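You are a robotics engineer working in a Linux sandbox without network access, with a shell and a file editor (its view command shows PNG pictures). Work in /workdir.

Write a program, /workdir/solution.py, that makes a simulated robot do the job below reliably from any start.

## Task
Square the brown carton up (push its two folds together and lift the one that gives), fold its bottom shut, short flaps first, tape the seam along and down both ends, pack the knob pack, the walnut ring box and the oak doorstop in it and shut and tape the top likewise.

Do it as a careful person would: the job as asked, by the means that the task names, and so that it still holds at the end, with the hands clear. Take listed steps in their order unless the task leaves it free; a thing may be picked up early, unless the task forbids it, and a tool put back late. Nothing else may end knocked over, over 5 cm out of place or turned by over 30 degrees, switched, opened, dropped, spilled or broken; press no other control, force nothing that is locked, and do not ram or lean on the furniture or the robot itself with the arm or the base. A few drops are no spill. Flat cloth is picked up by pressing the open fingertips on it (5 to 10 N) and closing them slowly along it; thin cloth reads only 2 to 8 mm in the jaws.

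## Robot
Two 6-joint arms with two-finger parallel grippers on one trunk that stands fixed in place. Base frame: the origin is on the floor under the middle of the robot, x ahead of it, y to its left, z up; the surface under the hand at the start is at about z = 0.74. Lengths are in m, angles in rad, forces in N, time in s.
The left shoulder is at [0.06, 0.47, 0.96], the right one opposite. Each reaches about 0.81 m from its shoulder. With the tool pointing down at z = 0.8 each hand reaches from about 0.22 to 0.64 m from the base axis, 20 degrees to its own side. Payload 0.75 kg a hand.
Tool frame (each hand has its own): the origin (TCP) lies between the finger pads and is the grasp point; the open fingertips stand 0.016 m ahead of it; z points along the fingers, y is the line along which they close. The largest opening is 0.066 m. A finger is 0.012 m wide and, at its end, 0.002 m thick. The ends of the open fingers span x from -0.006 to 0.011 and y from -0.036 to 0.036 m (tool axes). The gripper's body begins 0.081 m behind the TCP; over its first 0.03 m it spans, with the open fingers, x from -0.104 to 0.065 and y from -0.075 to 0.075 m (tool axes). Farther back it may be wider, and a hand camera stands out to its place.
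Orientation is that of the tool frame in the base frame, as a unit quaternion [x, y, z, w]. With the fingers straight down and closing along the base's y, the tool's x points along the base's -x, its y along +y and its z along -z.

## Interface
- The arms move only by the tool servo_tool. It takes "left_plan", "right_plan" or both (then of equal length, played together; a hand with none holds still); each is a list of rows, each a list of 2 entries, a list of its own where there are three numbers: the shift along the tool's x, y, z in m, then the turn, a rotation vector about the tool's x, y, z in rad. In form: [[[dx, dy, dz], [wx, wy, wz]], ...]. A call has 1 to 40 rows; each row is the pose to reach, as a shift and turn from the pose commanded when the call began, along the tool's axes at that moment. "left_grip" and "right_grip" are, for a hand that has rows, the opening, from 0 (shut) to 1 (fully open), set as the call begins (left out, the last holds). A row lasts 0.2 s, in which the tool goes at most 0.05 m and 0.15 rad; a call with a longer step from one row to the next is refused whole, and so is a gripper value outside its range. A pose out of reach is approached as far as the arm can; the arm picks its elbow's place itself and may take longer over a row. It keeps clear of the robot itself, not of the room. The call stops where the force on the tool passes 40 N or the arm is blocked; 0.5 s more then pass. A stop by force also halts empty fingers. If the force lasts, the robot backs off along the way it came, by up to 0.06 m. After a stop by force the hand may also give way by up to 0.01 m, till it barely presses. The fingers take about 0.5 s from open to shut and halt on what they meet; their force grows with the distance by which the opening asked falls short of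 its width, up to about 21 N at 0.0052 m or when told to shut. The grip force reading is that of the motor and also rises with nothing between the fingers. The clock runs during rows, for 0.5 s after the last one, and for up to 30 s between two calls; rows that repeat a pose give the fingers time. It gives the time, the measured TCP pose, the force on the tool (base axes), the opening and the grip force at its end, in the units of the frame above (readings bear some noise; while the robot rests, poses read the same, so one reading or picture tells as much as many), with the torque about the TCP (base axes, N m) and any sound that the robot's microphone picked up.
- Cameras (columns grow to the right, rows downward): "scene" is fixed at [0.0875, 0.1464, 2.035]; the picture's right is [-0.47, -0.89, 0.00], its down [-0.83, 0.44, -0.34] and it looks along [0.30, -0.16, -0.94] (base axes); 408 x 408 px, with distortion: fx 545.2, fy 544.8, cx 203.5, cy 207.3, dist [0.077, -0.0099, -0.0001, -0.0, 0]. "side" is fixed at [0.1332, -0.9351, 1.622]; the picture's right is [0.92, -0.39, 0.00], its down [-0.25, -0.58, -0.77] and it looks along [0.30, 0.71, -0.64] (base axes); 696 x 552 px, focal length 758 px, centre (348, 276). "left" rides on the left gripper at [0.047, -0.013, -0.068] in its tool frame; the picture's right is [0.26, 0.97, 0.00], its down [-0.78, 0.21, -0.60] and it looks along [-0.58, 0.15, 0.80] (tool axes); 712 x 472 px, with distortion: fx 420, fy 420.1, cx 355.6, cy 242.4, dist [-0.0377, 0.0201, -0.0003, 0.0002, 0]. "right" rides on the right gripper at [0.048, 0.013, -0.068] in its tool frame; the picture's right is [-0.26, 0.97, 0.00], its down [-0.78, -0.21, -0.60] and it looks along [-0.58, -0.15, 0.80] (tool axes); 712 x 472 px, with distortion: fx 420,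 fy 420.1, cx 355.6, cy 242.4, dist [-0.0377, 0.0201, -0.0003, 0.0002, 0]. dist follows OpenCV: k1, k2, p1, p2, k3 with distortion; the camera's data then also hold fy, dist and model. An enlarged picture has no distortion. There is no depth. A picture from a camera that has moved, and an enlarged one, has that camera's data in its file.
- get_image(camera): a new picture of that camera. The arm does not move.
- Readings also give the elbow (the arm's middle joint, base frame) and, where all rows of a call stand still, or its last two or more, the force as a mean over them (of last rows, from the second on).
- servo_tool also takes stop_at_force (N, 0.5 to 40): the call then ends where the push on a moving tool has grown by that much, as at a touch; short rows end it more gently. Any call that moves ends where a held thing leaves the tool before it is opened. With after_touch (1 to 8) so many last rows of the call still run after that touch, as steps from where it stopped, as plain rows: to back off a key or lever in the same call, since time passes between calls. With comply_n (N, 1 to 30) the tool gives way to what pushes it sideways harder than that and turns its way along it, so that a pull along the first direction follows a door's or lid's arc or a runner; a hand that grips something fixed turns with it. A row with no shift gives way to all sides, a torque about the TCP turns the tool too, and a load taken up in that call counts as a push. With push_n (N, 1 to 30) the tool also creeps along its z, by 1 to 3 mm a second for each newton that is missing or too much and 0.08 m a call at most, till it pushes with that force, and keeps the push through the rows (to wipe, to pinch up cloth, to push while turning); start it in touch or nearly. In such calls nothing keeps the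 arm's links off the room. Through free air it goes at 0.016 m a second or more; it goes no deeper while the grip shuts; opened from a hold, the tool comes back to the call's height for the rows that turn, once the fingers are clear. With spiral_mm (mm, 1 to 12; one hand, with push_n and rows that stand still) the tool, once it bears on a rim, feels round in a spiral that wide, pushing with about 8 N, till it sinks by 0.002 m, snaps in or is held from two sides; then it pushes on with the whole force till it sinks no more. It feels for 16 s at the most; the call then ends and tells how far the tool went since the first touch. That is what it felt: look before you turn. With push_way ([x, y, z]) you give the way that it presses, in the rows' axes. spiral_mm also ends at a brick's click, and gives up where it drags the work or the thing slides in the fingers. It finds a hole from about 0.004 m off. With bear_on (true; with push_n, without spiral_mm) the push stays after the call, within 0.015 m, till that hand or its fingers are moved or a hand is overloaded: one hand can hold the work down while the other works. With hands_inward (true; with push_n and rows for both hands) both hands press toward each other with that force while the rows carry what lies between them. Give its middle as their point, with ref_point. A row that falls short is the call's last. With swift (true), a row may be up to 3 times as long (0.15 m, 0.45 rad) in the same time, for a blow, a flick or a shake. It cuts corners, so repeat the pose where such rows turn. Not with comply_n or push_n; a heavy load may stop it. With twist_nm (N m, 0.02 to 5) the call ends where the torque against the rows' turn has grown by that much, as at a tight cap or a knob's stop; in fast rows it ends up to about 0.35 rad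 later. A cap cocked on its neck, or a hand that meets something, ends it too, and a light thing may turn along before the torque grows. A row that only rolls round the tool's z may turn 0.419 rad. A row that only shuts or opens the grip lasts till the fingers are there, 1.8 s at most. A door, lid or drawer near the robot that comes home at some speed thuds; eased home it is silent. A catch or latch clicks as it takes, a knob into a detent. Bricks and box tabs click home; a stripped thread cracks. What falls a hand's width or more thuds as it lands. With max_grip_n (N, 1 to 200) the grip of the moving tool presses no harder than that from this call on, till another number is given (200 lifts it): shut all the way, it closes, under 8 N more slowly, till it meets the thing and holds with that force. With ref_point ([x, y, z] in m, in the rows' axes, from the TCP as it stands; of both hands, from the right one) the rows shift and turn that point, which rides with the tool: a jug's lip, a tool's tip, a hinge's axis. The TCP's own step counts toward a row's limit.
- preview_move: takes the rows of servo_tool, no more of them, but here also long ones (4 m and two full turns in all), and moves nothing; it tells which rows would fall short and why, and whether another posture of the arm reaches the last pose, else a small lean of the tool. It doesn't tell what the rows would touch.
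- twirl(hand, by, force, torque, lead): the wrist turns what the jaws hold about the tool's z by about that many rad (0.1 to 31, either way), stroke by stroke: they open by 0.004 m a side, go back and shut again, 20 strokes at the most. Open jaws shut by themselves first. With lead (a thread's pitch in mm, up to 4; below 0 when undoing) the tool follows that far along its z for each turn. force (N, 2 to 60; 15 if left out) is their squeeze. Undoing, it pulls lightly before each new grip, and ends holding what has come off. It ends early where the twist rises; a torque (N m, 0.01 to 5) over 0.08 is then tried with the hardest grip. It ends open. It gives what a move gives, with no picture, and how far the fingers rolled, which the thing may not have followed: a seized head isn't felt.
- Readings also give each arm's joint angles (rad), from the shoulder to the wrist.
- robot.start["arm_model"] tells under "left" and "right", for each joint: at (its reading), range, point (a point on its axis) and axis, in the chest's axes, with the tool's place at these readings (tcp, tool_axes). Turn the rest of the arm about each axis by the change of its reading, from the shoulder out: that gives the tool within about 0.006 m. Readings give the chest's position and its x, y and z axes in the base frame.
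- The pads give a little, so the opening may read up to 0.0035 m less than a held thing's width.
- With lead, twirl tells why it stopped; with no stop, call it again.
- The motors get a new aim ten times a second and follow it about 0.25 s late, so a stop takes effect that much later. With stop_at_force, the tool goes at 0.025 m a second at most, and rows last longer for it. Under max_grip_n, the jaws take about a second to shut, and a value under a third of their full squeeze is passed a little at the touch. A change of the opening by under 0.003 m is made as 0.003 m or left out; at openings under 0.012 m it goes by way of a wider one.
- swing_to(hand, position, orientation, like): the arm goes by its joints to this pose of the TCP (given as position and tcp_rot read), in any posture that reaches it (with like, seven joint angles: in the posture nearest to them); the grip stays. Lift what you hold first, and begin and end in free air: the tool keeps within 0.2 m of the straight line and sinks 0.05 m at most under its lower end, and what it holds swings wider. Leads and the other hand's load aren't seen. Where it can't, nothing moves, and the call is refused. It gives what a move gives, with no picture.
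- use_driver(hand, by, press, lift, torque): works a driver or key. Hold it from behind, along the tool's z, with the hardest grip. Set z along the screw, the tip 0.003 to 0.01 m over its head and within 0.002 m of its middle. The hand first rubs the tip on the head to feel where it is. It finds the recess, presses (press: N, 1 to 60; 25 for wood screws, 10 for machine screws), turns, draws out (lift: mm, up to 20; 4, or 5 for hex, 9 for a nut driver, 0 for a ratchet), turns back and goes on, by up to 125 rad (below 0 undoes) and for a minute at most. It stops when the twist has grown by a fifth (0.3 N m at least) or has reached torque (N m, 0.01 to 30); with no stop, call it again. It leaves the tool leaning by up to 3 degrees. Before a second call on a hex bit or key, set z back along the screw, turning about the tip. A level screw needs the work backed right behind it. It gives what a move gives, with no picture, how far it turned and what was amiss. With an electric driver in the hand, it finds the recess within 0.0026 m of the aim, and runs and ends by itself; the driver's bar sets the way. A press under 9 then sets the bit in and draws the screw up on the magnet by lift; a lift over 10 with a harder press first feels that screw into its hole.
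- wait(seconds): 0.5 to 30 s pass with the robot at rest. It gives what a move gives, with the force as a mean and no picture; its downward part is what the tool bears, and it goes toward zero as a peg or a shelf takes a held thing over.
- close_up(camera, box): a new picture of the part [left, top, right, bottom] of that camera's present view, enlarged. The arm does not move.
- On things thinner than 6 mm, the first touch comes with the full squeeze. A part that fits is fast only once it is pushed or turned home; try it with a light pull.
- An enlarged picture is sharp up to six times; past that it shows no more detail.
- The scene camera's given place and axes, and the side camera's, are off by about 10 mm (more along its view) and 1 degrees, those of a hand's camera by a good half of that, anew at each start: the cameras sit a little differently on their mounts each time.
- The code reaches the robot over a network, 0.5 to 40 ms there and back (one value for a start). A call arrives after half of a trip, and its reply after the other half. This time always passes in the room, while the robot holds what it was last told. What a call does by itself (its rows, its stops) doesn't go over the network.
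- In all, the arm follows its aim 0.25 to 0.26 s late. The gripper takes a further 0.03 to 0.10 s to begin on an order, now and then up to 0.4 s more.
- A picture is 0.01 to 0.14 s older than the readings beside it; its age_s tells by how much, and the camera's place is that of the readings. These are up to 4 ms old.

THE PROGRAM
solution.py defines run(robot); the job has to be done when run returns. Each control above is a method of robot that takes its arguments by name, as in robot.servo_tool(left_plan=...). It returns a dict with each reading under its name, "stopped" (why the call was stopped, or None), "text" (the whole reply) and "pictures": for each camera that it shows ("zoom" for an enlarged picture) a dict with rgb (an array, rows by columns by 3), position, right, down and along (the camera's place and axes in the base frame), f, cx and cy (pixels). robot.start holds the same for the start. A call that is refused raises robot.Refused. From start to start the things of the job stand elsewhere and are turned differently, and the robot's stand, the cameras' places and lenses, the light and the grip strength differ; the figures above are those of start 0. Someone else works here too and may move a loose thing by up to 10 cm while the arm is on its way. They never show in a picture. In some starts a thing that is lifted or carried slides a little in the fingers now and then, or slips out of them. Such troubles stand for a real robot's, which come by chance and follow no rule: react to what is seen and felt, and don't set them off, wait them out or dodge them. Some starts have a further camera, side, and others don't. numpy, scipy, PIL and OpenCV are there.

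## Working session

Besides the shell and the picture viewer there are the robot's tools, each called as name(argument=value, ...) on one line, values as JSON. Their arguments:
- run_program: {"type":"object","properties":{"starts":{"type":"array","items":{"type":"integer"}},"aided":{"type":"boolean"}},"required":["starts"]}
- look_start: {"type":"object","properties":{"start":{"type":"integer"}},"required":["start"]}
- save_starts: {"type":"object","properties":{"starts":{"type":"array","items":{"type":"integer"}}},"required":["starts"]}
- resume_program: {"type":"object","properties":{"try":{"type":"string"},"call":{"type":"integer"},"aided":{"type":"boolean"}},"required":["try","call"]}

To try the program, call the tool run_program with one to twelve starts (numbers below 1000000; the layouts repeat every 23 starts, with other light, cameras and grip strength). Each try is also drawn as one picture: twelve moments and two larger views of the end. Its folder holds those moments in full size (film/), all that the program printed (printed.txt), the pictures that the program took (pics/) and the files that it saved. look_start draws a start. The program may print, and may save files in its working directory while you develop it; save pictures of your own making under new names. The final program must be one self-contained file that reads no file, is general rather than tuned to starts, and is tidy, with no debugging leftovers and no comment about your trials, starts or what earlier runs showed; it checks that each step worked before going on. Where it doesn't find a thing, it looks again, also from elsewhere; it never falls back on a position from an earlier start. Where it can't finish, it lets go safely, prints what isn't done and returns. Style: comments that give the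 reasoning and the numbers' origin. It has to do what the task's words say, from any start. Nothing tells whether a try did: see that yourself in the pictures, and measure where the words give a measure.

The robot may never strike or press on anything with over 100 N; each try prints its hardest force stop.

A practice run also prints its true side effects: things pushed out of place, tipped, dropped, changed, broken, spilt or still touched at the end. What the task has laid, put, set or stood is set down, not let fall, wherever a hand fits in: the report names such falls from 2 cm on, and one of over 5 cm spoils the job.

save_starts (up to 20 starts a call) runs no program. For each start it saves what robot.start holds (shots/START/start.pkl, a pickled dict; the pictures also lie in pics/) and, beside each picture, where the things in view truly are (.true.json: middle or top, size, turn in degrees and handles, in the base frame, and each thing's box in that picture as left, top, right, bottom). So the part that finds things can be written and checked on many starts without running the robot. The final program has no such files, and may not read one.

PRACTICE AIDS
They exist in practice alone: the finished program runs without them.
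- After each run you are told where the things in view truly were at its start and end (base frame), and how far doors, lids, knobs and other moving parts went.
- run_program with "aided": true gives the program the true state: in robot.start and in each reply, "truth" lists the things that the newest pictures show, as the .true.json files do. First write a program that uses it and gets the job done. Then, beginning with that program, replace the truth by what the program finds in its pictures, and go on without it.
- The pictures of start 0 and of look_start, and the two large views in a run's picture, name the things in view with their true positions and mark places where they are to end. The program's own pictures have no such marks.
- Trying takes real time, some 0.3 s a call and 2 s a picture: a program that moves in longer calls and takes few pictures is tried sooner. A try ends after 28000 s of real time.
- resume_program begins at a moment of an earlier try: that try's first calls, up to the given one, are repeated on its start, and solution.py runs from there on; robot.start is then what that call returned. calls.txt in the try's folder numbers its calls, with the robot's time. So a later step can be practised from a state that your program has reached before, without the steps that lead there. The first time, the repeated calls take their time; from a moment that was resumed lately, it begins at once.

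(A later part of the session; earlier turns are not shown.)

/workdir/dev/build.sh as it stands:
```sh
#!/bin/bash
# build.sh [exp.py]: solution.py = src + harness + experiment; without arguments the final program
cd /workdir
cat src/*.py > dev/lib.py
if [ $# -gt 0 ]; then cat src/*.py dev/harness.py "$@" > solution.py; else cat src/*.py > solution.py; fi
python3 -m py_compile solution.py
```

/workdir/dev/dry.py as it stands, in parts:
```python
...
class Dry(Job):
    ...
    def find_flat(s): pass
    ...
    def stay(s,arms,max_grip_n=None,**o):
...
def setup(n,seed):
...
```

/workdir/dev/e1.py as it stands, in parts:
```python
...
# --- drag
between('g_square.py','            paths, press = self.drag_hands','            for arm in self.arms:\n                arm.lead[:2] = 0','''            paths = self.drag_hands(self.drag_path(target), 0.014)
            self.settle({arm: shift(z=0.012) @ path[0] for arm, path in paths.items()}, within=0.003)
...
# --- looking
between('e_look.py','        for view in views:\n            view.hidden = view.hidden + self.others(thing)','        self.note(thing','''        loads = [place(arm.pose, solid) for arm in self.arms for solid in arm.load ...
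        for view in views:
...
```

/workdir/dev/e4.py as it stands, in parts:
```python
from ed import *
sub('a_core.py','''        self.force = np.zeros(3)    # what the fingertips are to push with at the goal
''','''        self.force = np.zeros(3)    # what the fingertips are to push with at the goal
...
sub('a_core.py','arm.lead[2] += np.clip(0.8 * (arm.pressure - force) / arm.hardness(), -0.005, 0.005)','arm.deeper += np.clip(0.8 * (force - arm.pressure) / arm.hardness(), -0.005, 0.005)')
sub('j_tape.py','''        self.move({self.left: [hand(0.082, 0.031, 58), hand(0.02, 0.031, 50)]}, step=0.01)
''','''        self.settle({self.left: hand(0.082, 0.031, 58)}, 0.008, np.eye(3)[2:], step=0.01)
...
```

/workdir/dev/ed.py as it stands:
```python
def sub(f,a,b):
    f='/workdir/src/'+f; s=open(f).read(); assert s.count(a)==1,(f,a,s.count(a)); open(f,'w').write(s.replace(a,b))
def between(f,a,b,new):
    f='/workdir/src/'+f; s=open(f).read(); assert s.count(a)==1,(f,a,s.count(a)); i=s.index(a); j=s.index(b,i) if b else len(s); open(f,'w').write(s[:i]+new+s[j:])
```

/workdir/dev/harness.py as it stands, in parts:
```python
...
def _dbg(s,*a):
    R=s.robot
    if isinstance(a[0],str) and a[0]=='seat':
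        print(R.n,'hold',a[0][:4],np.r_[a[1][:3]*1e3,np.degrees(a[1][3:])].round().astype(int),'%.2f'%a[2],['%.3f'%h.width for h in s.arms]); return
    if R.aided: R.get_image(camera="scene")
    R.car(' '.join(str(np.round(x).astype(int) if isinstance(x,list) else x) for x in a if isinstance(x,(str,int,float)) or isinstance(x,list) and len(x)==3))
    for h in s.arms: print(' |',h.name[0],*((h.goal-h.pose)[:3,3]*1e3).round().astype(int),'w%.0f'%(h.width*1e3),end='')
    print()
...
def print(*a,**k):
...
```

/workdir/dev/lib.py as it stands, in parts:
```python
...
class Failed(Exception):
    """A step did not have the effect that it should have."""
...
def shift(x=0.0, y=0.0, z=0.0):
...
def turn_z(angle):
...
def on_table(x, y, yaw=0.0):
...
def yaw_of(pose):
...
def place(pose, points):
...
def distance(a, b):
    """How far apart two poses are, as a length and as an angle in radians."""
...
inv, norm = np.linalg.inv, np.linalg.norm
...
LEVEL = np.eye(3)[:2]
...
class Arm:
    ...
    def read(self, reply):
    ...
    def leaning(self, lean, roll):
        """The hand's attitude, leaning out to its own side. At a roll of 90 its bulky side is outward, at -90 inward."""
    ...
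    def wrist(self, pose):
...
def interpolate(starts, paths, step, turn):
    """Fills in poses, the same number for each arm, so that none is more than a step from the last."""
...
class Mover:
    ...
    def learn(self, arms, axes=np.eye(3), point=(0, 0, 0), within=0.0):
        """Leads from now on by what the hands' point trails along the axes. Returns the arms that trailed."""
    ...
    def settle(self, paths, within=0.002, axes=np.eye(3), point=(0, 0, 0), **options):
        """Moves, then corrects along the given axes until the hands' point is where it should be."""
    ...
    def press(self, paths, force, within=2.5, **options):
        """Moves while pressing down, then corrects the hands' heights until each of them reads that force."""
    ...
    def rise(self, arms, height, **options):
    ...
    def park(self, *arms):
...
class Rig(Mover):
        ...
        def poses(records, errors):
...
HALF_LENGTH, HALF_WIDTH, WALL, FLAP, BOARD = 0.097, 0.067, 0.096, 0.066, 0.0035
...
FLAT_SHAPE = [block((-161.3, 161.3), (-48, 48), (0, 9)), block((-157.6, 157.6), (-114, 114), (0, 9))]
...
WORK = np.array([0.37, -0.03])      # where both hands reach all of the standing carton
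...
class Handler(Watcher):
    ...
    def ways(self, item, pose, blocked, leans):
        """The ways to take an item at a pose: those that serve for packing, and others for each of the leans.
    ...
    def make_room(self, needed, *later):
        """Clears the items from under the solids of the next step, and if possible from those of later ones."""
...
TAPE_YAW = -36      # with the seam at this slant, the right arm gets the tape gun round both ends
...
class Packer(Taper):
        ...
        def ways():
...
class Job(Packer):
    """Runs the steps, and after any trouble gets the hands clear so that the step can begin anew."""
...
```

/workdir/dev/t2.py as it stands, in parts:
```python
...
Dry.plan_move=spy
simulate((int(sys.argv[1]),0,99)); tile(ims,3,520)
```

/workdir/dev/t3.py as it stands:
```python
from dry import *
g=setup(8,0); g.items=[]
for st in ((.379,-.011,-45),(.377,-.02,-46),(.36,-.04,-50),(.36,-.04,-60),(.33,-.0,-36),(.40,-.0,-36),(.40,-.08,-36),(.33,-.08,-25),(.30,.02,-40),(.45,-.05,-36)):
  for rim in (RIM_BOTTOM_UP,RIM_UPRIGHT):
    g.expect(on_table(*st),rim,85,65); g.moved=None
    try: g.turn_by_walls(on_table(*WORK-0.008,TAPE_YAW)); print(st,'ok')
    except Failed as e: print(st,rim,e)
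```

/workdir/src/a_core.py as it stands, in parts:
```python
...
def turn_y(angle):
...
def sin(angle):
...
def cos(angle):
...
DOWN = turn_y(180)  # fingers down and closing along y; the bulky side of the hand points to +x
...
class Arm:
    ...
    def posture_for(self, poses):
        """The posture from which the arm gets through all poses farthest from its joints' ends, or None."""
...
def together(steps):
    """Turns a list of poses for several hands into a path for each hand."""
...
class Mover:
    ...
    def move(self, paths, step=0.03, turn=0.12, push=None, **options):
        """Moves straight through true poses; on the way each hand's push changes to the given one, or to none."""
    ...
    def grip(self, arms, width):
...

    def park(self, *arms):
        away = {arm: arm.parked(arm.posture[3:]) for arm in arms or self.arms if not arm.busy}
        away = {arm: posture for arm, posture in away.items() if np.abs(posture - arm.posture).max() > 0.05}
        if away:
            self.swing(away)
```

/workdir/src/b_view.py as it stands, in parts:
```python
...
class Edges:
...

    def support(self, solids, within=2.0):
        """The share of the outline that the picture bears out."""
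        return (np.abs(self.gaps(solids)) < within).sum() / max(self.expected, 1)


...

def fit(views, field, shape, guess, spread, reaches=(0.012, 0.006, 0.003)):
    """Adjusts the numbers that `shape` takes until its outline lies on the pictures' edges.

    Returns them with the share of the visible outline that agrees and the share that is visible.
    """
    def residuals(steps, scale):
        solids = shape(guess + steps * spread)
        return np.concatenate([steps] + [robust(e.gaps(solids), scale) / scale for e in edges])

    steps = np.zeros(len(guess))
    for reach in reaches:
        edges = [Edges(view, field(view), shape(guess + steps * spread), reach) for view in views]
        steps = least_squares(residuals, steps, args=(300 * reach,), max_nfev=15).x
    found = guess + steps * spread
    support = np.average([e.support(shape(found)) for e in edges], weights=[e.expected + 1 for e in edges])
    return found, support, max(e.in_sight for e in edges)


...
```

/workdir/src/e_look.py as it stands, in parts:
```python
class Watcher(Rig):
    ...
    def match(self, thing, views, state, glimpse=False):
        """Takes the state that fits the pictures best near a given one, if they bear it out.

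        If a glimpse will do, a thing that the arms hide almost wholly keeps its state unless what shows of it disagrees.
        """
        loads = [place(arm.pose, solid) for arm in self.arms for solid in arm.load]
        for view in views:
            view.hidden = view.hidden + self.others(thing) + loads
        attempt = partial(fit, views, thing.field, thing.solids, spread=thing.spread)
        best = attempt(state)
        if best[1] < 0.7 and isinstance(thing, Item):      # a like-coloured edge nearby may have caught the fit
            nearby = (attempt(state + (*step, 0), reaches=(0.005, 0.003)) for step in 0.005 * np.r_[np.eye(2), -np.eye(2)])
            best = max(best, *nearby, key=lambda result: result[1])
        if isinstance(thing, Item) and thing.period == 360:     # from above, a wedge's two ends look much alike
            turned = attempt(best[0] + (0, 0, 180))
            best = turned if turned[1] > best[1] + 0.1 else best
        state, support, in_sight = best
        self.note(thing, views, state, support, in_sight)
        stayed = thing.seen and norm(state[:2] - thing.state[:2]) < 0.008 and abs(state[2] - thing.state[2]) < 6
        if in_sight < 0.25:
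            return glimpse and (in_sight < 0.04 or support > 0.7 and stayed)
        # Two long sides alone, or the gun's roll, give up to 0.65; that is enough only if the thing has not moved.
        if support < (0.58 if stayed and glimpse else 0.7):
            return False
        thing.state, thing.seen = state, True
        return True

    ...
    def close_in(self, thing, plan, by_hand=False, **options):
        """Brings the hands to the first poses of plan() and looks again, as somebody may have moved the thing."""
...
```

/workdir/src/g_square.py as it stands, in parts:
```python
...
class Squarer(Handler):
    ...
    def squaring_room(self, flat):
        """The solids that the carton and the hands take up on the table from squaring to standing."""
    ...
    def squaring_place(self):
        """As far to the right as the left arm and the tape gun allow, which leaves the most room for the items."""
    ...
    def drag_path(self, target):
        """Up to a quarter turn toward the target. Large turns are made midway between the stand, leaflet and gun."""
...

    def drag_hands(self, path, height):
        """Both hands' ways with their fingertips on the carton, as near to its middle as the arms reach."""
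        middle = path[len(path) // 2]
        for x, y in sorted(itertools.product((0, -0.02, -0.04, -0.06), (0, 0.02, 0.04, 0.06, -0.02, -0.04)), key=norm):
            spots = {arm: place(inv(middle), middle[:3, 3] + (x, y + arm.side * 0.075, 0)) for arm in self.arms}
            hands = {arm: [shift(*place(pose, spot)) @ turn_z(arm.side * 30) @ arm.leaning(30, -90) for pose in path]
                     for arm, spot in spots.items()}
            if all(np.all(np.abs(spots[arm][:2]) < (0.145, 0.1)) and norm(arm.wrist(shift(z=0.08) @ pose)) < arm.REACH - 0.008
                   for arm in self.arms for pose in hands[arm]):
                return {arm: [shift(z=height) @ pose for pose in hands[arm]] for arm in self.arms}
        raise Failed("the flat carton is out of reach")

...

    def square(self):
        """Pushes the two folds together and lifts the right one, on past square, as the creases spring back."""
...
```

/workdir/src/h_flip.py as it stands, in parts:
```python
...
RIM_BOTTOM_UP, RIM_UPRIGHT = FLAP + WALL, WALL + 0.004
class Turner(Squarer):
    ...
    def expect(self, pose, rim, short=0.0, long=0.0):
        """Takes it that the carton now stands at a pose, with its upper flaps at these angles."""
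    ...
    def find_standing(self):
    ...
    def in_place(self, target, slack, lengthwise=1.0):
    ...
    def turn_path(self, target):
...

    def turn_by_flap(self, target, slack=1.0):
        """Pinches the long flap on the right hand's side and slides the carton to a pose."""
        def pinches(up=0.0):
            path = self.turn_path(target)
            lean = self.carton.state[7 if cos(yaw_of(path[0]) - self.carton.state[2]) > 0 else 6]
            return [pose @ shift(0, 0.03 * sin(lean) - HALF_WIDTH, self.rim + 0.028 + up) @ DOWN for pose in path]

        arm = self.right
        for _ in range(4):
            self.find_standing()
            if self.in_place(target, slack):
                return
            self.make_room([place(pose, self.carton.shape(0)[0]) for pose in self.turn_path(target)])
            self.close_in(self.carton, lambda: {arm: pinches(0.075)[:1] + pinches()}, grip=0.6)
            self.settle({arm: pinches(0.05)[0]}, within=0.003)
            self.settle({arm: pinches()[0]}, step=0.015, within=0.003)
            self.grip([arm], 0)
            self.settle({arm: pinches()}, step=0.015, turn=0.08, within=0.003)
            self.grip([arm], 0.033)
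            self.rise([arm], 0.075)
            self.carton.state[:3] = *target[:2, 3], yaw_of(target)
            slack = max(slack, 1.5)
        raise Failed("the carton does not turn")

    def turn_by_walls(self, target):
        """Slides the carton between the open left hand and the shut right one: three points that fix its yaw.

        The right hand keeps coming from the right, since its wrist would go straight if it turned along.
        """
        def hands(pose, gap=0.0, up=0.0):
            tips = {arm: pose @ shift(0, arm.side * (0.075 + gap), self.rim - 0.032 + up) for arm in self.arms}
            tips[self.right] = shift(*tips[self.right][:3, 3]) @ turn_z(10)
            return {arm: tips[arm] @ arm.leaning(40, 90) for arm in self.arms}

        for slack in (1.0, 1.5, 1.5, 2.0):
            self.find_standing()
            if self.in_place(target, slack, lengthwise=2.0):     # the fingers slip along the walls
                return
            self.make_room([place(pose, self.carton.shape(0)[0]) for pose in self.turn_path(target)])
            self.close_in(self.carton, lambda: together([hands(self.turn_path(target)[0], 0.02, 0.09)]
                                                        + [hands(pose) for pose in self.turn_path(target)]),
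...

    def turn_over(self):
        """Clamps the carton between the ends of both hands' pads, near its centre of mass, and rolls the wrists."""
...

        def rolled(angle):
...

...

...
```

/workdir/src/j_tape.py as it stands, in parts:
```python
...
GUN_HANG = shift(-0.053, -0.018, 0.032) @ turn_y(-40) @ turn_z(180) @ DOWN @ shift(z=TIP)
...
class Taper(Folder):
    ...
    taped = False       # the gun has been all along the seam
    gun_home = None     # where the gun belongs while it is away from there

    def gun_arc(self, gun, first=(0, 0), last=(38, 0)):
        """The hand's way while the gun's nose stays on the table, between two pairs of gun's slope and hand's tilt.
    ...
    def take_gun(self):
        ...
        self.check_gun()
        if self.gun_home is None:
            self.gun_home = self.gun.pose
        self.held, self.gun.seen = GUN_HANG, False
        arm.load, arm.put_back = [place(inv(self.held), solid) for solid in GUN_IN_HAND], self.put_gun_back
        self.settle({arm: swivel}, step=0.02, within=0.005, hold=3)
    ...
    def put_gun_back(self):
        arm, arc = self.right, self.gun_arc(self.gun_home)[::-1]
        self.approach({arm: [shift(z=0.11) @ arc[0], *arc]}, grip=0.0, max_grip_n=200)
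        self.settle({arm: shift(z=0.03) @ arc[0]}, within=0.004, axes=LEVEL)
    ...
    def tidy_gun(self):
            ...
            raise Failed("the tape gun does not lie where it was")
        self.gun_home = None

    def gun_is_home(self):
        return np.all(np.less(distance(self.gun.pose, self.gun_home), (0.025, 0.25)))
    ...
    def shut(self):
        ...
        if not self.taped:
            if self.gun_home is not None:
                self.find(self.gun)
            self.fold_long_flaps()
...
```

```bash
cd /workdir/dev; grep -h "see tape" ../runs/092_start9/log.txt | head; cat > /tmp/e.py <<'EOF'
from ed import *
sub('b_view.py','def fit(views, field, shape, guess, spread, reaches=(0.012, 0.006, 0.003)):','def fit(views, field, shape, guess, spread, reaches=(0.012, 0.006, 0.003), within=2.0):')
sub('b_view.py','[e.support(shape(found)) for e in edges]','[e.support(shape(found), within) for e in edges]')
sub('b_view.py','def support(self, solids, within=2.0):\n        """The share of the outline that the picture bears out."""','def support(self, solids, within):\n        """The share of the outline that lies within so many millimetres of an edge."""')
sub('e_look.py','attempt = partial(fit, views, thing.field, thing.solids, spread=thing.spread)','attempt = partial(fit, views, thing.field, thing.solids, spread=thing.spread, within=1.5 + 5 * thing.size)')
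sub('e_look.py','''        # Two long sides alone, or the gun's roll, give up to 0.65; that is enough only if the thing has not moved.
        if support < (0.58 if stayed and glimpse else 0.7):
            return False
''','''        # Two long sides alone, or the gun's roll, give up to 0.65; that is enough only if the thing has not moved.
        if support < (0.58 if stayed and glimpse else 0.7) or (thing is self.gun and in_sight < 0.8 and not stayed):
            return False
''')
# drag
between('g_square.py','    def drag_hands(self, path, height):','    def square(self):','''    def drag_hands(self, path):
        """Both hands' ways with their fingertips on the carton, as near to its middle as the arms reach, or None."""
        middle = path[len(path) // 2]
        offsets = sorted(itertools.product((0, -0.02, -0.04, -0.06), (0, 0.02, 0.04, 0.06, -0.02, -0.04)), key=norm)
        for lean, (x, y) in itertools.product((30, 40), offsets):
            spots = {arm: place(inv(middle), middle[:3, 3] + (x, y + arm.side * 0.075, 0)) for arm in self.arms}
            hands = {arm: [self.on_flat(arm, pose, spot, lean) for pose in path] for arm, spot in spots.items()}
            if all(np.all(np.abs(spots[arm][:2]) < (0.145, 0.1)) and norm(arm.wrist(shift(z=0.07) @ pose)) < arm.REACH - 0.008
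                   for arm in self.arms for pose in hands[arm]):
                return hands
        return None

    @staticmethod
    def on_flat(arm, flat, spot, lean=30):
        return shift(*place(flat, spot)) @ shift(z=0.014) @ turn_z(arm.side * 30) @ arm.leaning(lean, -90)

    def drag_plan(self, target):
        """The carton's way and the hands' ways. Where only one hand reaches it, that one brings it nearer first."""
        path = self.drag_path(target)
        if hands := self.drag_hands(path):
            return path, hands
        x, y, yaw = self.carton.state
        arm, end = self.left if y > -0.08 else self.right, on_table(0.41, np.clip(-0.08, y - 0.1, y + 0.1), yaw)
        path = path[:1] + interpolate({0: path[0]}, {0: [end]}, 0.02, 0.1)[0]
        return path, {arm: [self.on_flat(arm, pose, (0, 0, 0)) for pose in path]}

    def drag(self):
        """Slides the flat carton under the fingertips until its folds face the hands."""
        def plan():
            self.find_flat()
            self.make_room([place(pose, solid) for pose in self.drag_plan(target)[0] for solid in FLAT_SHAPE],
                           self.squaring_room(target))
            return {arm: [shift(z=0.07) @ poses[0]] + poses for arm, poses in self.drag_plan(target)[1].items()}

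        for _ in range(6):
            self.find_flat()
            target = self.squaring_place()
            if np.all(np.less(distance(self.carton.pose, target), (0.012, 0.08))):
                return self.make_room(self.squaring_room(self.carton.pose))
            self.close_in(self.carton, plan, grip=0.0)
            path, hands = self.drag_plan(target)
            self.settle({arm: shift(z=0.012) @ poses[0] for arm, poses in hands.items()}, within=0.003)
            self.press({arm: poses[0] for arm, poses in hands.items()}, 6, step=0.006)
            for i in range(1, len(path), 3):
                self.press({arm: poses[i:i + 3] for arm, poses in hands.items()}, 6, within=7, step=0.015)
                self.learn(hands, LEVEL, within=0.004)
            self.stay(hands)
            for arm in hands:
                arm.lead[:2] = 0    # or the hands would drag the carton on as they ease off
            self.stay(hands, hold=0)
            self.rise(hands, 0.07, step=0.015)
            self.carton.state[:] = *path[-1][:2, 3], yaw_of(path[-1])
            self.park()
        raise Failed("the flat carton does not slide into place")

''')
EOF
python3 - <<'EOF'
import sys; sys.path.insert(0,'/workdir/dev'); exec(open('/tmp/e.py').read())
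EOF
./build.sh; OMP_NUM_THREADS=1 python3 dry.py [0] 3 9 16 4 6
```

```text
53 see tape g [ 494 -498] [-68] 0.75 0.70 | 
9 0 5s kw| 
    x platform drag 10 
    x platform drag>rise 9
16 0 8s kwo|
4 0 3s wk|
6 0 14s wko|
```

```bash
cd /workdir/dev; cat > /tmp/e.py <<'EOF'
from ed import *
sub('g_square.py','''        offsets = sorted(itertools.product((0, -0.02, -0.04, -0.06), (0, 0.02, 0.04, 0.06, -0.02, -0.04)), key=norm)
        for lean, (x, y) in itertools.product((30, 40), offsets):
''','''        for x, y in sorted(itertools.product((0, -0.02, -0.04, -0.06), (0, 0.02, 0.04, 0.06, -0.02, -0.04)), key=norm):
''')
sub('g_square.py','self.on_flat(arm, pose, spot, lean) for','self.on_flat(arm, pose, spot) for')
sub('g_square.py','def on_flat(arm, flat, spot, lean=30):','def on_flat(arm, flat, spot):')
sub('g_square.py','arm.leaning(lean, -90)\n\n    def drag_plan','arm.leaning(30, -90)\n\n    def drag_plan')
EOF
PYTHONPATH=. python3 /tmp/e.py; ./build.sh; OMP_NUM_THREADS=1 python3 dry.py [0,1,2] 3 9 16; python3 t3.py
```

```text
9 0 5s wk|
16 0 8s kwo|
9 1 4s (tape [0.04 0.05 9.75])wk|
16 1 5s (cart [  0.04  -0.02 -19.72])kwo|
9 2 5s (tape [0.03 0.06 4.56])wk|
16 2 17s (cart [ 0.06 -0.02 -9.13])kwow|
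(0.379, -0.011, -45) 0.162 the work is out of reach
(0.379, -0.011, -45) 0.1 the work is out of reach
(0.377, -0.02, -46) 0.162 the work is out of reach
(0.377, -0.02, -46) 0.1 the work is out of reach
(0.36, -0.04, -50) 0.162 the work is out of reach
(0.36, -0.04, -50) 0.1 the work is out of reach
(0.36, -0.04, -60) 0.162 the work is out of reach
(0.36, -0.04, -60) 0.1 the work is out of reach
(0.33, -0.0, -36) ok
(0.33, -0.0, -36) ok
(0.4, -0.0, -36) ok
(0.4, -0.0, -36) ok
(0.4, -0.08, -36) 0.162 the work is out of reach
(0.4, -0.08, -36) 0.1 the work is out of reach
(0.33, -0.08, -25) ok
(0.33, -0.08, -25) ok
(0.3, 0.02, -40) ok
(0.3, 0.02, -40) ok
(0.45, -0.05, -36) 0.162 the work is out of reach
(0.45, -0.05, -36) 0.1 the work is out of reach
```

```bash
cd /workdir/dev; cat > /tmp/e.py <<'EOF'
from ed import *
sub('a_core.py','''    def park(self, *arms):''','''    @staticmethod
    def in_reach(plan, options):
        """The first of the options for which the arms get through plan(option)."""
        for option in options:
            if all(arm.posture_for(poses) is not None for arm, poses in plan(option).items()):
                return option
        raise Failed("the work is out of reach")

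    def park(self, *arms):''')
between('h_flip.py','    def turn_by_flap(self, target, slack=1.0):','    def turn_over(self):','''    def turn_by_flap(self, target, slack=1.0):
        """Pinches a long flap and slides the carton to a pose; with the right hand and upright, where that reaches."""
        def pinches(way, up=0.0):
            (_, side, tilt), path = way, self.turn_path(target)
            lean = self.carton.state[7 if side * cos(yaw_of(path[0]) - self.carton.state[2]) < 0 else 6]
            return [pose @ shift(0, side * (HALF_WIDTH - 0.03 * sin(lean)), self.rim + 0.028 + up) @ turn_y(tilt) @ DOWN
                    for pose in path]

        def plan(way):
            return {way[0]: pinches(way, 0.075)[:1] + pinches(way)}

        ways = [(arm, side, tilt) for tilt in (0, -20, 20) for side in (-1, 1) for arm in (self.right, self.left)]
        for _ in range(4):
            self.find_standing()
            if self.in_place(target, slack):
                return
            self.make_room([place(pose, self.carton.shape(0)[0]) for pose in self.turn_path(target)])
            arm, *_ = way = self.in_reach(plan, ways)
            self.close_in(self.carton, partial(plan, way), grip=0.6)
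            self.settle({arm: pinches(way, 0.05)[0]}, within=0.003)
            self.settle({arm: pinches(way)[0]}, step=0.015, within=0.003)
            self.grip([arm], 0)
            self.settle({arm: pinches(way)}, step=0.015, turn=0.08, within=0.003)
            self.grip([arm], 0.033)
            self.rise([arm], 0.075)
            self.carton.state[:3] = *target[:2, 3], yaw_of(target)
            slack = max(slack, 1.5)
        raise Failed("the carton does not turn")

    def turn_by_walls(self, target):
        """Slides the carton between the open left hand and the shut right one: three points that fix its yaw.

        The right hand keeps coming from the right, since its wrist would go straight if it turned along.
        The left one reaches farther if it tilts along its wall and both take the carton nearer to its end.
        """
        def hands(pose, tilt, gap=0.0, up=0.0):
            left, right = (pose @ shift(-0.001 * tilt, arm.side * (0.075 + gap), self.rim - 0.032 + up) for arm in self.arms)
            return {self.left: left @ turn_y(-tilt) @ self.left.leaning(40, 90),
                    self.right: shift(*right[:3, 3]) @ turn_z(10) @ self.right.leaning(40, 90)}

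        def plan(tilt):
            path = self.turn_path(target)
            return together([hands(path[0], tilt, 0.02, 0.09)] + [hands(pose, tilt) for pose in path])

        for slack in (1.0, 1.5, 1.5, 2.0):
            self.find_standing()
            if self.in_place(target, slack, lengthwise=2.0):     # the fingers slip along the walls
                return
            self.make_room([place(pose, self.carton.shape(0)[0]) for pose in self.turn_path(target)])
            tilt = self.in_reach(plan, (0, 10, 20, 30, 40))
            self.close_in(self.carton, partial(plan, tilt), grip={self.left: 1.0, self.right: 0.0})
            path = self.turn_path(target)
            self.settle(hands(path[0], tilt, 0.016), within=0.003)
            self.move(hands(path[0], tilt, -0.009), step=0.008)
            self.move(together([hands(pose, tilt, -0.009) for pose in path]), step=0.01)
            self.move(together([hands(path[-1], tilt, 0.02), hands(path[-1], tilt, 0.05, 0.11)]))
            self.carton.state[:3] = *target[:2, 3], yaw_of(target)
        raise Failed("the carton does not turn")

''')
EOF
PYTHONPATH=. python3 /tmp/e.py; ./build.sh; cat > t3.py <<'EOF'
from dry import *
g=setup(8,0); g.items=[]
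ir=Job.in_reach
def spy(plan,options):
    o=ir(plan,options); print('   opt',o if not isinstance(o,tuple) else (o[0].name,*o[1:]),end=' '); return o
Dry.in_reach=staticmethod(spy)
for st in ((.379,-.011,-45),(.377,-.02,-46),(.36,-.04,-50),(.36,-.04,-60),(.33,-.0,-36),(.40,-.08,-36),(.33,-.08,-25),(.30,.02,-40),(.45,-.05,-36),(.43,-.11,-40),(.38,.07,-30),(.36,-.13,-36)):
  for rim in (RIM_BOTTOM_UP,RIM_UPRIGHT):
    g.expect(on_table(*st),rim,85,65); g.moved=None; g.hits={}
    try: g.turn_by_walls(on_table(*WORK-0.008,TAPE_YAW)); print(st,'ok',g.hits)
    except Failed as e: print(st,rim,e)
for d in ((0,.1),(0,-.1),(.1,0),(-.07,0),(.07,.07),(.07,-.07)):
  for rim,y0,y1 in ((RIM_BOTTOM_UP,-90,-90),(RIM_BOTTOM_UP,-90,-36),(RIM_UPRIGHT,0,0),(RIM_UPRIGHT,0,-90)):
    g.expect(on_table(*WORK+d,y0),rim,0,0); g.moved=None; g.hits={}
    try: g.turn_by_flap(on_table(*WORK,y1)); print(d,y0,y1,'ok',g.hits)
    except Failed as e: print(d,y0,y1,rim,e)
EOF
python3 t3.py
```

```text
   opt 10 (0.379, -0.011, -45) ok {}
   opt 10 (0.379, -0.011, -45) ok {}
   opt 10 (0.377, -0.02, -46) ok {}
   opt 10 (0.377, -0.02, -46) ok {}
   opt 10 (0.36, -0.04, -50) ok {}
   opt 10 (0.36, -0.04, -50) ok {}
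   opt 30 (0.36, -0.04, -60) ok {}
   opt 20 (0.36, -0.04, -60) ok {}
   opt 0 (0.33, -0.0, -36) ok {}
   opt 0 (0.33, -0.0, -36) ok {}
   opt 10 (0.4, -0.08, -36) ok {}
   opt 10 (0.4, -0.08, -36) ok {}
   opt 0 (0.33, -0.08, -25) ok {}
   opt 0 (0.33, -0.08, -25) ok {}
   opt 0 (0.3, 0.02, -40) ok {}
   opt 0 (0.3, 0.02, -40) ok {}
   opt 20 (0.45, -0.05, -36) ok {}
   opt 20 (0.45, -0.05, -36) ok {}
   opt 30 (0.43, -0.11, -40) ok {}
   opt 30 (0.43, -0.11, -40) ok {}
   opt 0 (0.38, 0.07, -30) ok {}
   opt 0 (0.38, 0.07, -30) ok {}
   opt 10 (0.36, -0.13, -36) ok {}
   opt 10 (0.36, -0.13, -36) ok {}
   opt ('left', -1, 0) (0, 0.1) -90 -90 0.162 the left arm does not reach [ 0.303 -0.03   1.005]
   opt ('left', -1, -20) (0, 0.1) -90 -36 ok {}
   opt ('left', 1, 0) (0, 0.1) 0 0 ok {}
   opt ('right', -1, -20) (0, 0.1) 0 -90 ok {}
   opt ('right', -1, 0) (0, -0.1) -90 -90 ok {}
   opt ('right', -1, 0) (0, -0.1) -90 -36 ok {}
   opt ('right', -1, 0) (0, -0.1) 0 0 ok {}
   opt ('right', -1, 0) (0, -0.1) 0 -90 ok {}
   opt ('right', -1, 20) (0.1, 0) -90 -90 ok {}
   opt ('right', -1, 20) (0.1, 0) -90 -36 ok {}
   opt ('right', -1, 0) (0.1, 0) 0 0 ok {}
   opt ('right', -1, 0) (0.1, 0) 0 -90 ok {}
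   opt ('right', -1, 0) (-0.07, 0) -90 -90 ok {}
   opt ('right', -1, 0) (-0.07, 0) -90 -36 ok {}
   opt ('right', -1, 0) (-0.07, 0) 0 0 ok {}
   opt ('right', -1, 0) (-0.07, 0) 0 -90 ok {}
   opt ('left', -1, -20) (0.07, 0.07) -90 -90 ok {}
   opt ('left', -1, -20) (0.07, 0.07) -90 -36 ok {}
   opt ('left', 1, 0) (0.07, 0.07) 0 0 ok {}
   opt ('right', -1, -20) (0.07, 0.07) 0 -90 ok {}
   opt ('right', -1, 0) (0.07, -0.07) -90 -90 ok {}
   opt ('right', -1, 0) (0.07, -0.07) -90 -36 ok {}
   opt ('right', -1, 0) (0.07, -0.07) 0 0 ok {}
   opt ('right', -1, 0) (0.07, -0.07) 0 -90 ok {}
```

```bash
cd /workdir/dev; cat > /tmp/e.py <<'EOF'
from ed import *
sub('h_flip.py','return {way[0]: pinches(way, 0.075)[:1] + pinches(way)}','return {way[0]: [pinches(way, 0.075)[0], *pinches(way), pinches(way, 0.075)[-1]]}')
sub('j_tape.py','''    gun_home = None     # where the gun belongs while it is away from there
''','''    gun_away = False    # it has been taken up, and has not yet been seen back in its place
    gun_home = None
''')
sub('j_tape.py','''        if self.gun_home is None:
            self.gun_home = self.gun.pose
        self.held, self.gun.seen = GUN_HANG, False
''','''        if self.gun_home is None or not (self.gun_away or self.gun_is_home()):      # somebody else may have moved it
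            self.gun_home = self.gun.pose
        self.held, self.gun.seen, self.gun_away = GUN_HANG, False, True
''')
sub('j_tape.py','''        arm, arc = self.right, self.gun_arc(self.gun_home)[::-1]
''','''        arm, arc = self.right, self.gun_arc(self.gun_home @ shift(-0.007))[::-1]      # by this much it has slid on
''')
sub('j_tape.py','''        self.gun_home = None

    def gun_is_home''','''        self.gun_away = False

    def gun_is_home''')
sub('j_tape.py','if self.gun_home is not None:\n                self.find','if self.gun_away:\n                self.find')
EOF
PYTHONPATH=. python3 /tmp/e.py; sed -i 's/    if R.aided: R.get_image(camera="scene")/    if R.aided and not any(t["name"]=="brown carton" for t in R.last.get("truth",[])): R.get_image(camera="scene")/' harness.py; cd ..; ls runs/091_start18/pics | wc -l; wc -l runs/091_start18/calls.txt; awk '{print $2}' runs/091_start18/trace.txt | sort | uniq -c; tail -2 runs/091_start18/calls.txt | cut -c1-200; ls -la --time-style=full-iso runs/091_start*/log.txt runs/092_start*/log.txt | awk '{print $7,$9}'
```

```text
594
931 runs/091_start18/calls.txt
    155 close
    137 get_i
    625 servo
     10 swing
      3 wait
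930 1592.9 s servo_tool
931 1593.0 s close_up
00:00:21.687263515 runs/091_start1/log.txt
23:40:58.989050135 runs/091_start18/log.txt
23:45:59.667662767 runs/091_start2/log.txt
23:38:36.859630157 runs/091_start3/log.txt
23:43:35.904845200 runs/091_start5/log.txt
23:21:21.474680592 runs/091_start6/log.txt
00:36:14.010642222 runs/092_start10/log.txt
00:47:54.200500296 runs/092_start2/log.txt
00:54:34.424672109 runs/092_start6/log.txt
00:41:17.825457027 runs/092_start7/log.txt
00:34:35.432682234 runs/092_start8/log.txt
00:42:54.034807221 runs/092_start9/log.txt
```

```bash
cd /workdir/dev; ./build.sh; time OMP_NUM_THREADS=1 python3 dry.py [0,1,2] 99 > dry.txt; grep -c . dry.txt; grep -B2 -A1 "NOT DONE" dry.txt | cut -c1-170; echo; grep "^    x" dry.txt | awk '{print $2,$3}' | sort | uniq -c
```

```text
98
    !set_aside>pick>pick>close_in><lambda>>plan_move: there is no room for the oak doorstop wo
    !set_aside>pick>pick>close_in><lambda>>plan_move: there is no room for the oak doorstop wo
    !set_aside>pick>pick>close_in><lambda>>plan_move: there is no room for the oak doorstop oowowoNOT DONE packing the oak doorstop
10 0 10s wook||||k|o|w||
--
    !set_aside>pick>pick>close_in><lambda>>plan_move: there is no room for the knob pack w
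    !set_aside>pick>pick>close_in><lambda>>plan_move: there is no room for the walnut ring box k
    !set_aside>pick>pick>close_in><lambda>>plan_move: there is no room for the knob pack okwkkkwkokwkNOT DONE packing the knob pack
4 2 5s (waln [-0.    0.03 -8.02])wk||||k|o|w||
--
    !set_aside>pick>pick>close_in><lambda>>plan_move: there is no room for the oak doorstop wo
    !set_aside>pick>pick>close_in><lambda>>plan_move: there is no room for the oak doorstop wo
    !set_aside>pick>pick>close_in><lambda>>plan_move: there is no room for the oak doorstop oowowoNOT DONE packing the oak doorstop
10 2 15s (tape [  0.06  -0.   -13.22])kwoow||||k|o|w|| 
--
    !set_aside>pick>pick>close_in><lambda>>plan_move: there is no room for the knob pack oook||||kk
    !set_aside>pick>pick>close_in><lambda>>plan_move: there is no room for the knob pack o
    !set_aside>pick>pick>close_in><lambda>>plan_move: there is no room for the oak doorstop kwkokkkokwkokNOT DONE packing the knob pack

      1 stand close_in>approach>swing
      2 stand pack>pick
      2 stand take_gun
      2 stand tidy_gun>put_gun_back
      2 stand tidy_gun>put_gun_back>grip
real	8m6.730s
user	15m27.829s
sys	0m0.891s
```

```bash
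cd /workdir/dev; cut -c1-120 dry.txt | grep -v "^    " | sort -n | awk '{printf "%s ; ", $0} END {print ""}' | sed 's/  */ /g'; grep -B3 "NOT DONE" dry.txt | grep -E "^[0-9]" ; python3 t2.py 9 12
```

```text
0 0 8s ko||||k|o|w|| ; 0 1 8s (knob [ 0. 0.01 -10.91])ko||||k|o|w|| ; 0 2 6s (knob [ 0.02 -0.04 19.12])ko||||k|o|w|| ; 1 0 11s ow||||kk|o|w|| ; 1 1 10s (waln [-0.02 0. -5.16])ow||||k|o|w|| ; 1 2 9s (tape [-0.04 0. -7.09])wok||||k|o|w|| ; 2 0 12s wko||||k|o|w|| ; 2 1 12s (waln [ 0. -0. 1.53])wko||||k|o|w|| ; 2 2 9s (waln [ 0.03 -0. -18.82])wko||||k|o|w|| ; 3 0 9s kow||||k|o|w|| ; 3 1 10s (cart [-0.02 0.02 1.68])kow||||k|o|w|| ; 3 2 10s (knob [ 0.03 0.03 -12.3 ])owk||||k|oo|w|| ; 4 0 7s wk||||k|o|w|| ; 4 1 13s (cart [ 0. -0.05 14.03])wkk||||k|o|w|| ; 4 2 5s (waln [-0. 0.03 -8.02])wk||||k|o|w|| ; 5 0 14s oww||||kk|o|w|| ; 5 1 15s (oak [ 0.04 -0.02 -5.93])oww||||kk|o|w|| ; 5 2 8s (waln [-0. -0.03 10.06])ow||||kk|o|w|| ; 6 0 43s wko||||k|oo ; 6 1 13s (knob [ -0.01 0.05 -14.36])wko||||k|o|w|| ; 6 2 32s (knob [ 0.01 0.01 -9.56])wko||||k|oo ; 7 0 14s kwo||||kk|o|w|| ; 7 1 15s (waln [ 0. -0.04 8.88])kow||||kk|o|w|| ; 7 2 9s (waln [ 0. -0.02 -17.29])kwo||||k|o|w|| ; 8 0 7s ok||||k|o|w|| ; 8 1 33s (cart [ 0.05 0.02 -8.49])oko||||k|o|w|| ; 8 2 6s (tape [ 0.02 -0.04 -10.93])ok||||k|o|w|| ; 9 0 11s wk||||k|oo|w|| ; 9 1 10s (tape [0.04 0.05 9.75])wk||||k|oo|w|| ; 9 2 8s (tape [0.03 0.06 4.56])wk||||k|oo|w|| ; 10 0 10s wook||||k|o|w|| ; 10 1 10s (oak [ 0.02 0.01 11.22])wook||||k|o|w|| ; 10 2 15s (tape [ 0.06 -0. -13.22])kwoow||||k|o|w|| ; 11 0 13s woo||||kk|o|w|| ; 11 1 13s (knob [-0.02 -0. 11.5 ])woo||||kk|o|w|| ; 11 2 13s (oak [ 0. -0.03 2.91])woo||||kk ; 12 0 13s ok||||kk|o|w|| ; 12 1 15s (tape [ 0.04 -0.05 -6.99])oko||||k|oo|w|| ; 12 2 31s (knob [ -0.02 0.03 -10.25])okko|||o ;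 13 0 13s owk||||k|o|w|| ; 13 1 15s (tape [ 0.06 0.05 -12.66])owkk||||k|o|w|| ; 13 2 9s (waln [-0.01 -0.04 -7.71])owk||||k|o|w|| ; 14 0 25s wo||||kk ; 14 1 24s (waln [-0.01 -0. 13.74])wo||||kk ; 14 2 14s (waln [ 0.01 0.01 13.5 ])wo||||kk ; 15 0 14s wo||||kk|o|ww|| ; 15 1 11s (knob [ 0. -0.05 7.79])wok||||k|o|w|| ; 15 2 12s (oak [ -0.07 0.01 -16.14])wo||||kk ; 16 0 11s kwo||||k|o|w|| ; 16 1 11s (cart [ 0.04 -0.02 -19.72])kwo||||k|oo|w|| ; 16 2 15s (cart [ 0.06 -0.02 -9.13])kwow||||k|o|w|| ; 17 0 9s owkk||||k|o|w|| ; 17 1 7s (knob [-0.01 -0.06 8.88])owk||||k|o|w|| ; 17 2 6s (knob [ 0. -0. -17.84])owkk||||k|o|w|| ; 18 0 12s wko||||kk|o|w|| ; 18 1 12s (tape [ 0.01 -0.05 4.65])wko||||kk|o|w|| ; 18 2 8s (waln [ 0. -0.03 8.19])wko||||k|o|w|| ; 19 0 9s ko||||kk|o|w|| ; 19 1 8s (knob [ 0.06 0. -16.55])ok||||k|o|w|| ; 19 2 6s (tape [-0.03 -0.02 -0.1 ])ko||||k|o|w|| ; 20 0 13s wkk||||k|oo|w|| ; 20 1 12s (waln [ 0.05 -0.05 -13.2 ])wkk||||k|oo|w|| ; 20 2 9s (tape [ 0.05 0. -10.02])wkk||||k|oo|w|| ; 21 0 15s kwo||||k|oo|w|| ; 21 1 52s (knob [-0.07 0.03 -7.06])wok||||kk ; 21 2 51s (knob [ 0.02 0.05 13.68])wk ; 22 0 8s ok||||k|o|w|| ; 22 1 7s (knob [ -0.03 0.05 -18.62])ok||||k|o|w|| ; 22 2 6s (knob [ 0.01 -0.02 -6.41])ok||||k|o|w|| ; 
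6 0 43s wko||||k|oo
21 1 52s (knob [-0.07  0.03 -7.06])wok||||kk
6 2 32s (knob [ 0.01  0.01 -9.56])wko||||k|oo
21 2 51s (knob [ 0.02  0.05 13.68])wk
9 0 8s wk||||k|oo|w||
```

View /workdir/dev/m.png

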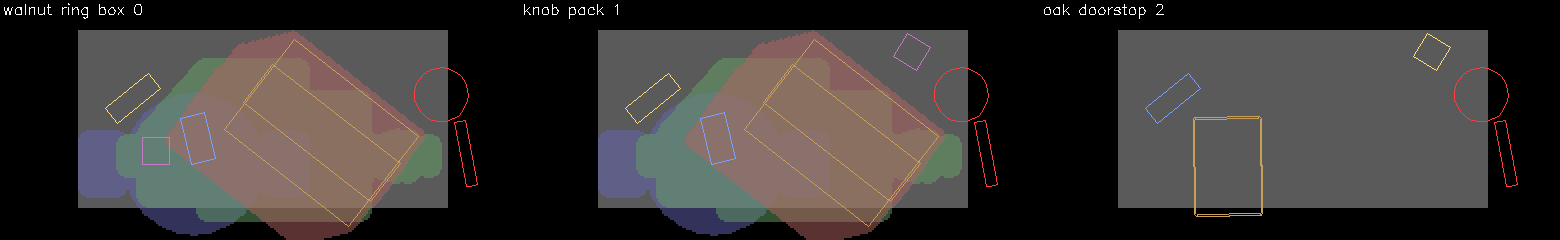

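```bash
cd /workdir/dev; grep -A3 -E "^(6 0|11 2|12 2|14 .|15 2|21 .) " dry.txt | cut -c1-150 | sed 's/set_aside>pick>pick>close_in><lambda>>//'; sed -i 's/simulate((int(sys.argv\[1\]),0,99))/simulate((int(sys.argv[1]),int(sys.argv[3]) if len(sys.argv)>3 else 0,99))/' t2.py; python3 t2.py 6 9; cp m.png m1.png; python3 t2.py 14 9; python3 -c "
import cv2,numpy as np
a=cv2.imread('m1.png');b=cv2.imread('m.png');cv2.imwrite('m.png',np.vstack([a,b]))"
```

```text
6 0 43s wko||||k|oo
    !plan_move: there is no room for the oak doorstop wo
    !plan_move: there is no room for the oak doorstop wo
    !plan_move: there is no room for the oak doorstop oowowoNOT DONE packing the oak doorstop
--
14 0 25s wo||||kk
    !plan_move: there is no room for the knob pack ok
    !plan_move: there is no room for the knob pack wkwk|o|w||
16 0 11s kwo||||k|o|w||
--
21 0 15s kwo||||k|oo|w||
22 0 8s ok||||k|o|w||
0 1 8s (knob [  0.     0.01 -10.91])ko||||k|o|w||
1 1 10s (waln [-0.02  0.   -5.16])ow||||k|o|w||
--
14 1 24s (waln [-0.01 -0.   13.74])wo||||kk
    !plan_move: there is no room for the knob pack ok
    !plan_move: there is no room for the knob pack wkwk|o|w||
16 1 11s (cart [  0.04  -0.02 -19.72])kwo||||k|oo|w||
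--
21 1 52s (knob [-0.07  0.03 -7.06])wok||||kk
    !plan_move: there is no room for the knob pack w
    !plan_move: there is no room for the walnut ring box k
    !plan_move: there is no room for the knob pack okwkkkwkokwkNOT DONE packing the knob pack
--
11 2 13s (oak  [ 0.   -0.03  2.91])woo||||kk
    !plan_move: there is no room for the knob pack wk|o|w||
13 2 9s (waln [-0.01 -0.04 -7.71])owk||||k|o|w||
14 2 14s (waln [ 0.01  0.01 13.5 ])wo||||kk
    !plan_move: there is no room for the knob pack okok|o|w||
12 2 31s (knob [ -0.02   0.03 -10.25])okko|||o
    !plan_move: there is no room for the oak doorstop wo|k|o|ww||
15 2 12s (oak  [ -0.07   0.01 -16.14])wo||||kk
    !plan_move: there is no room for the knob pack wk|o|w||
17 2 6s (knob [  0.    -0.   -17.84])owkk||||k|o|w||
16 2 15s (cart [ 0.06 -0.02 -9.13])kwow||||k|o|w||
--
21 2 51s (knob [ 0.02  0.05 13.68])wk
    !plan_move: there is no room for the knob pack oook||||kk
    !plan_move: there is no room for the knob pack o
    !plan_move: there is no room for the oak doorstop kwkokkkokwkokNOT DONE packing the knob pack
```

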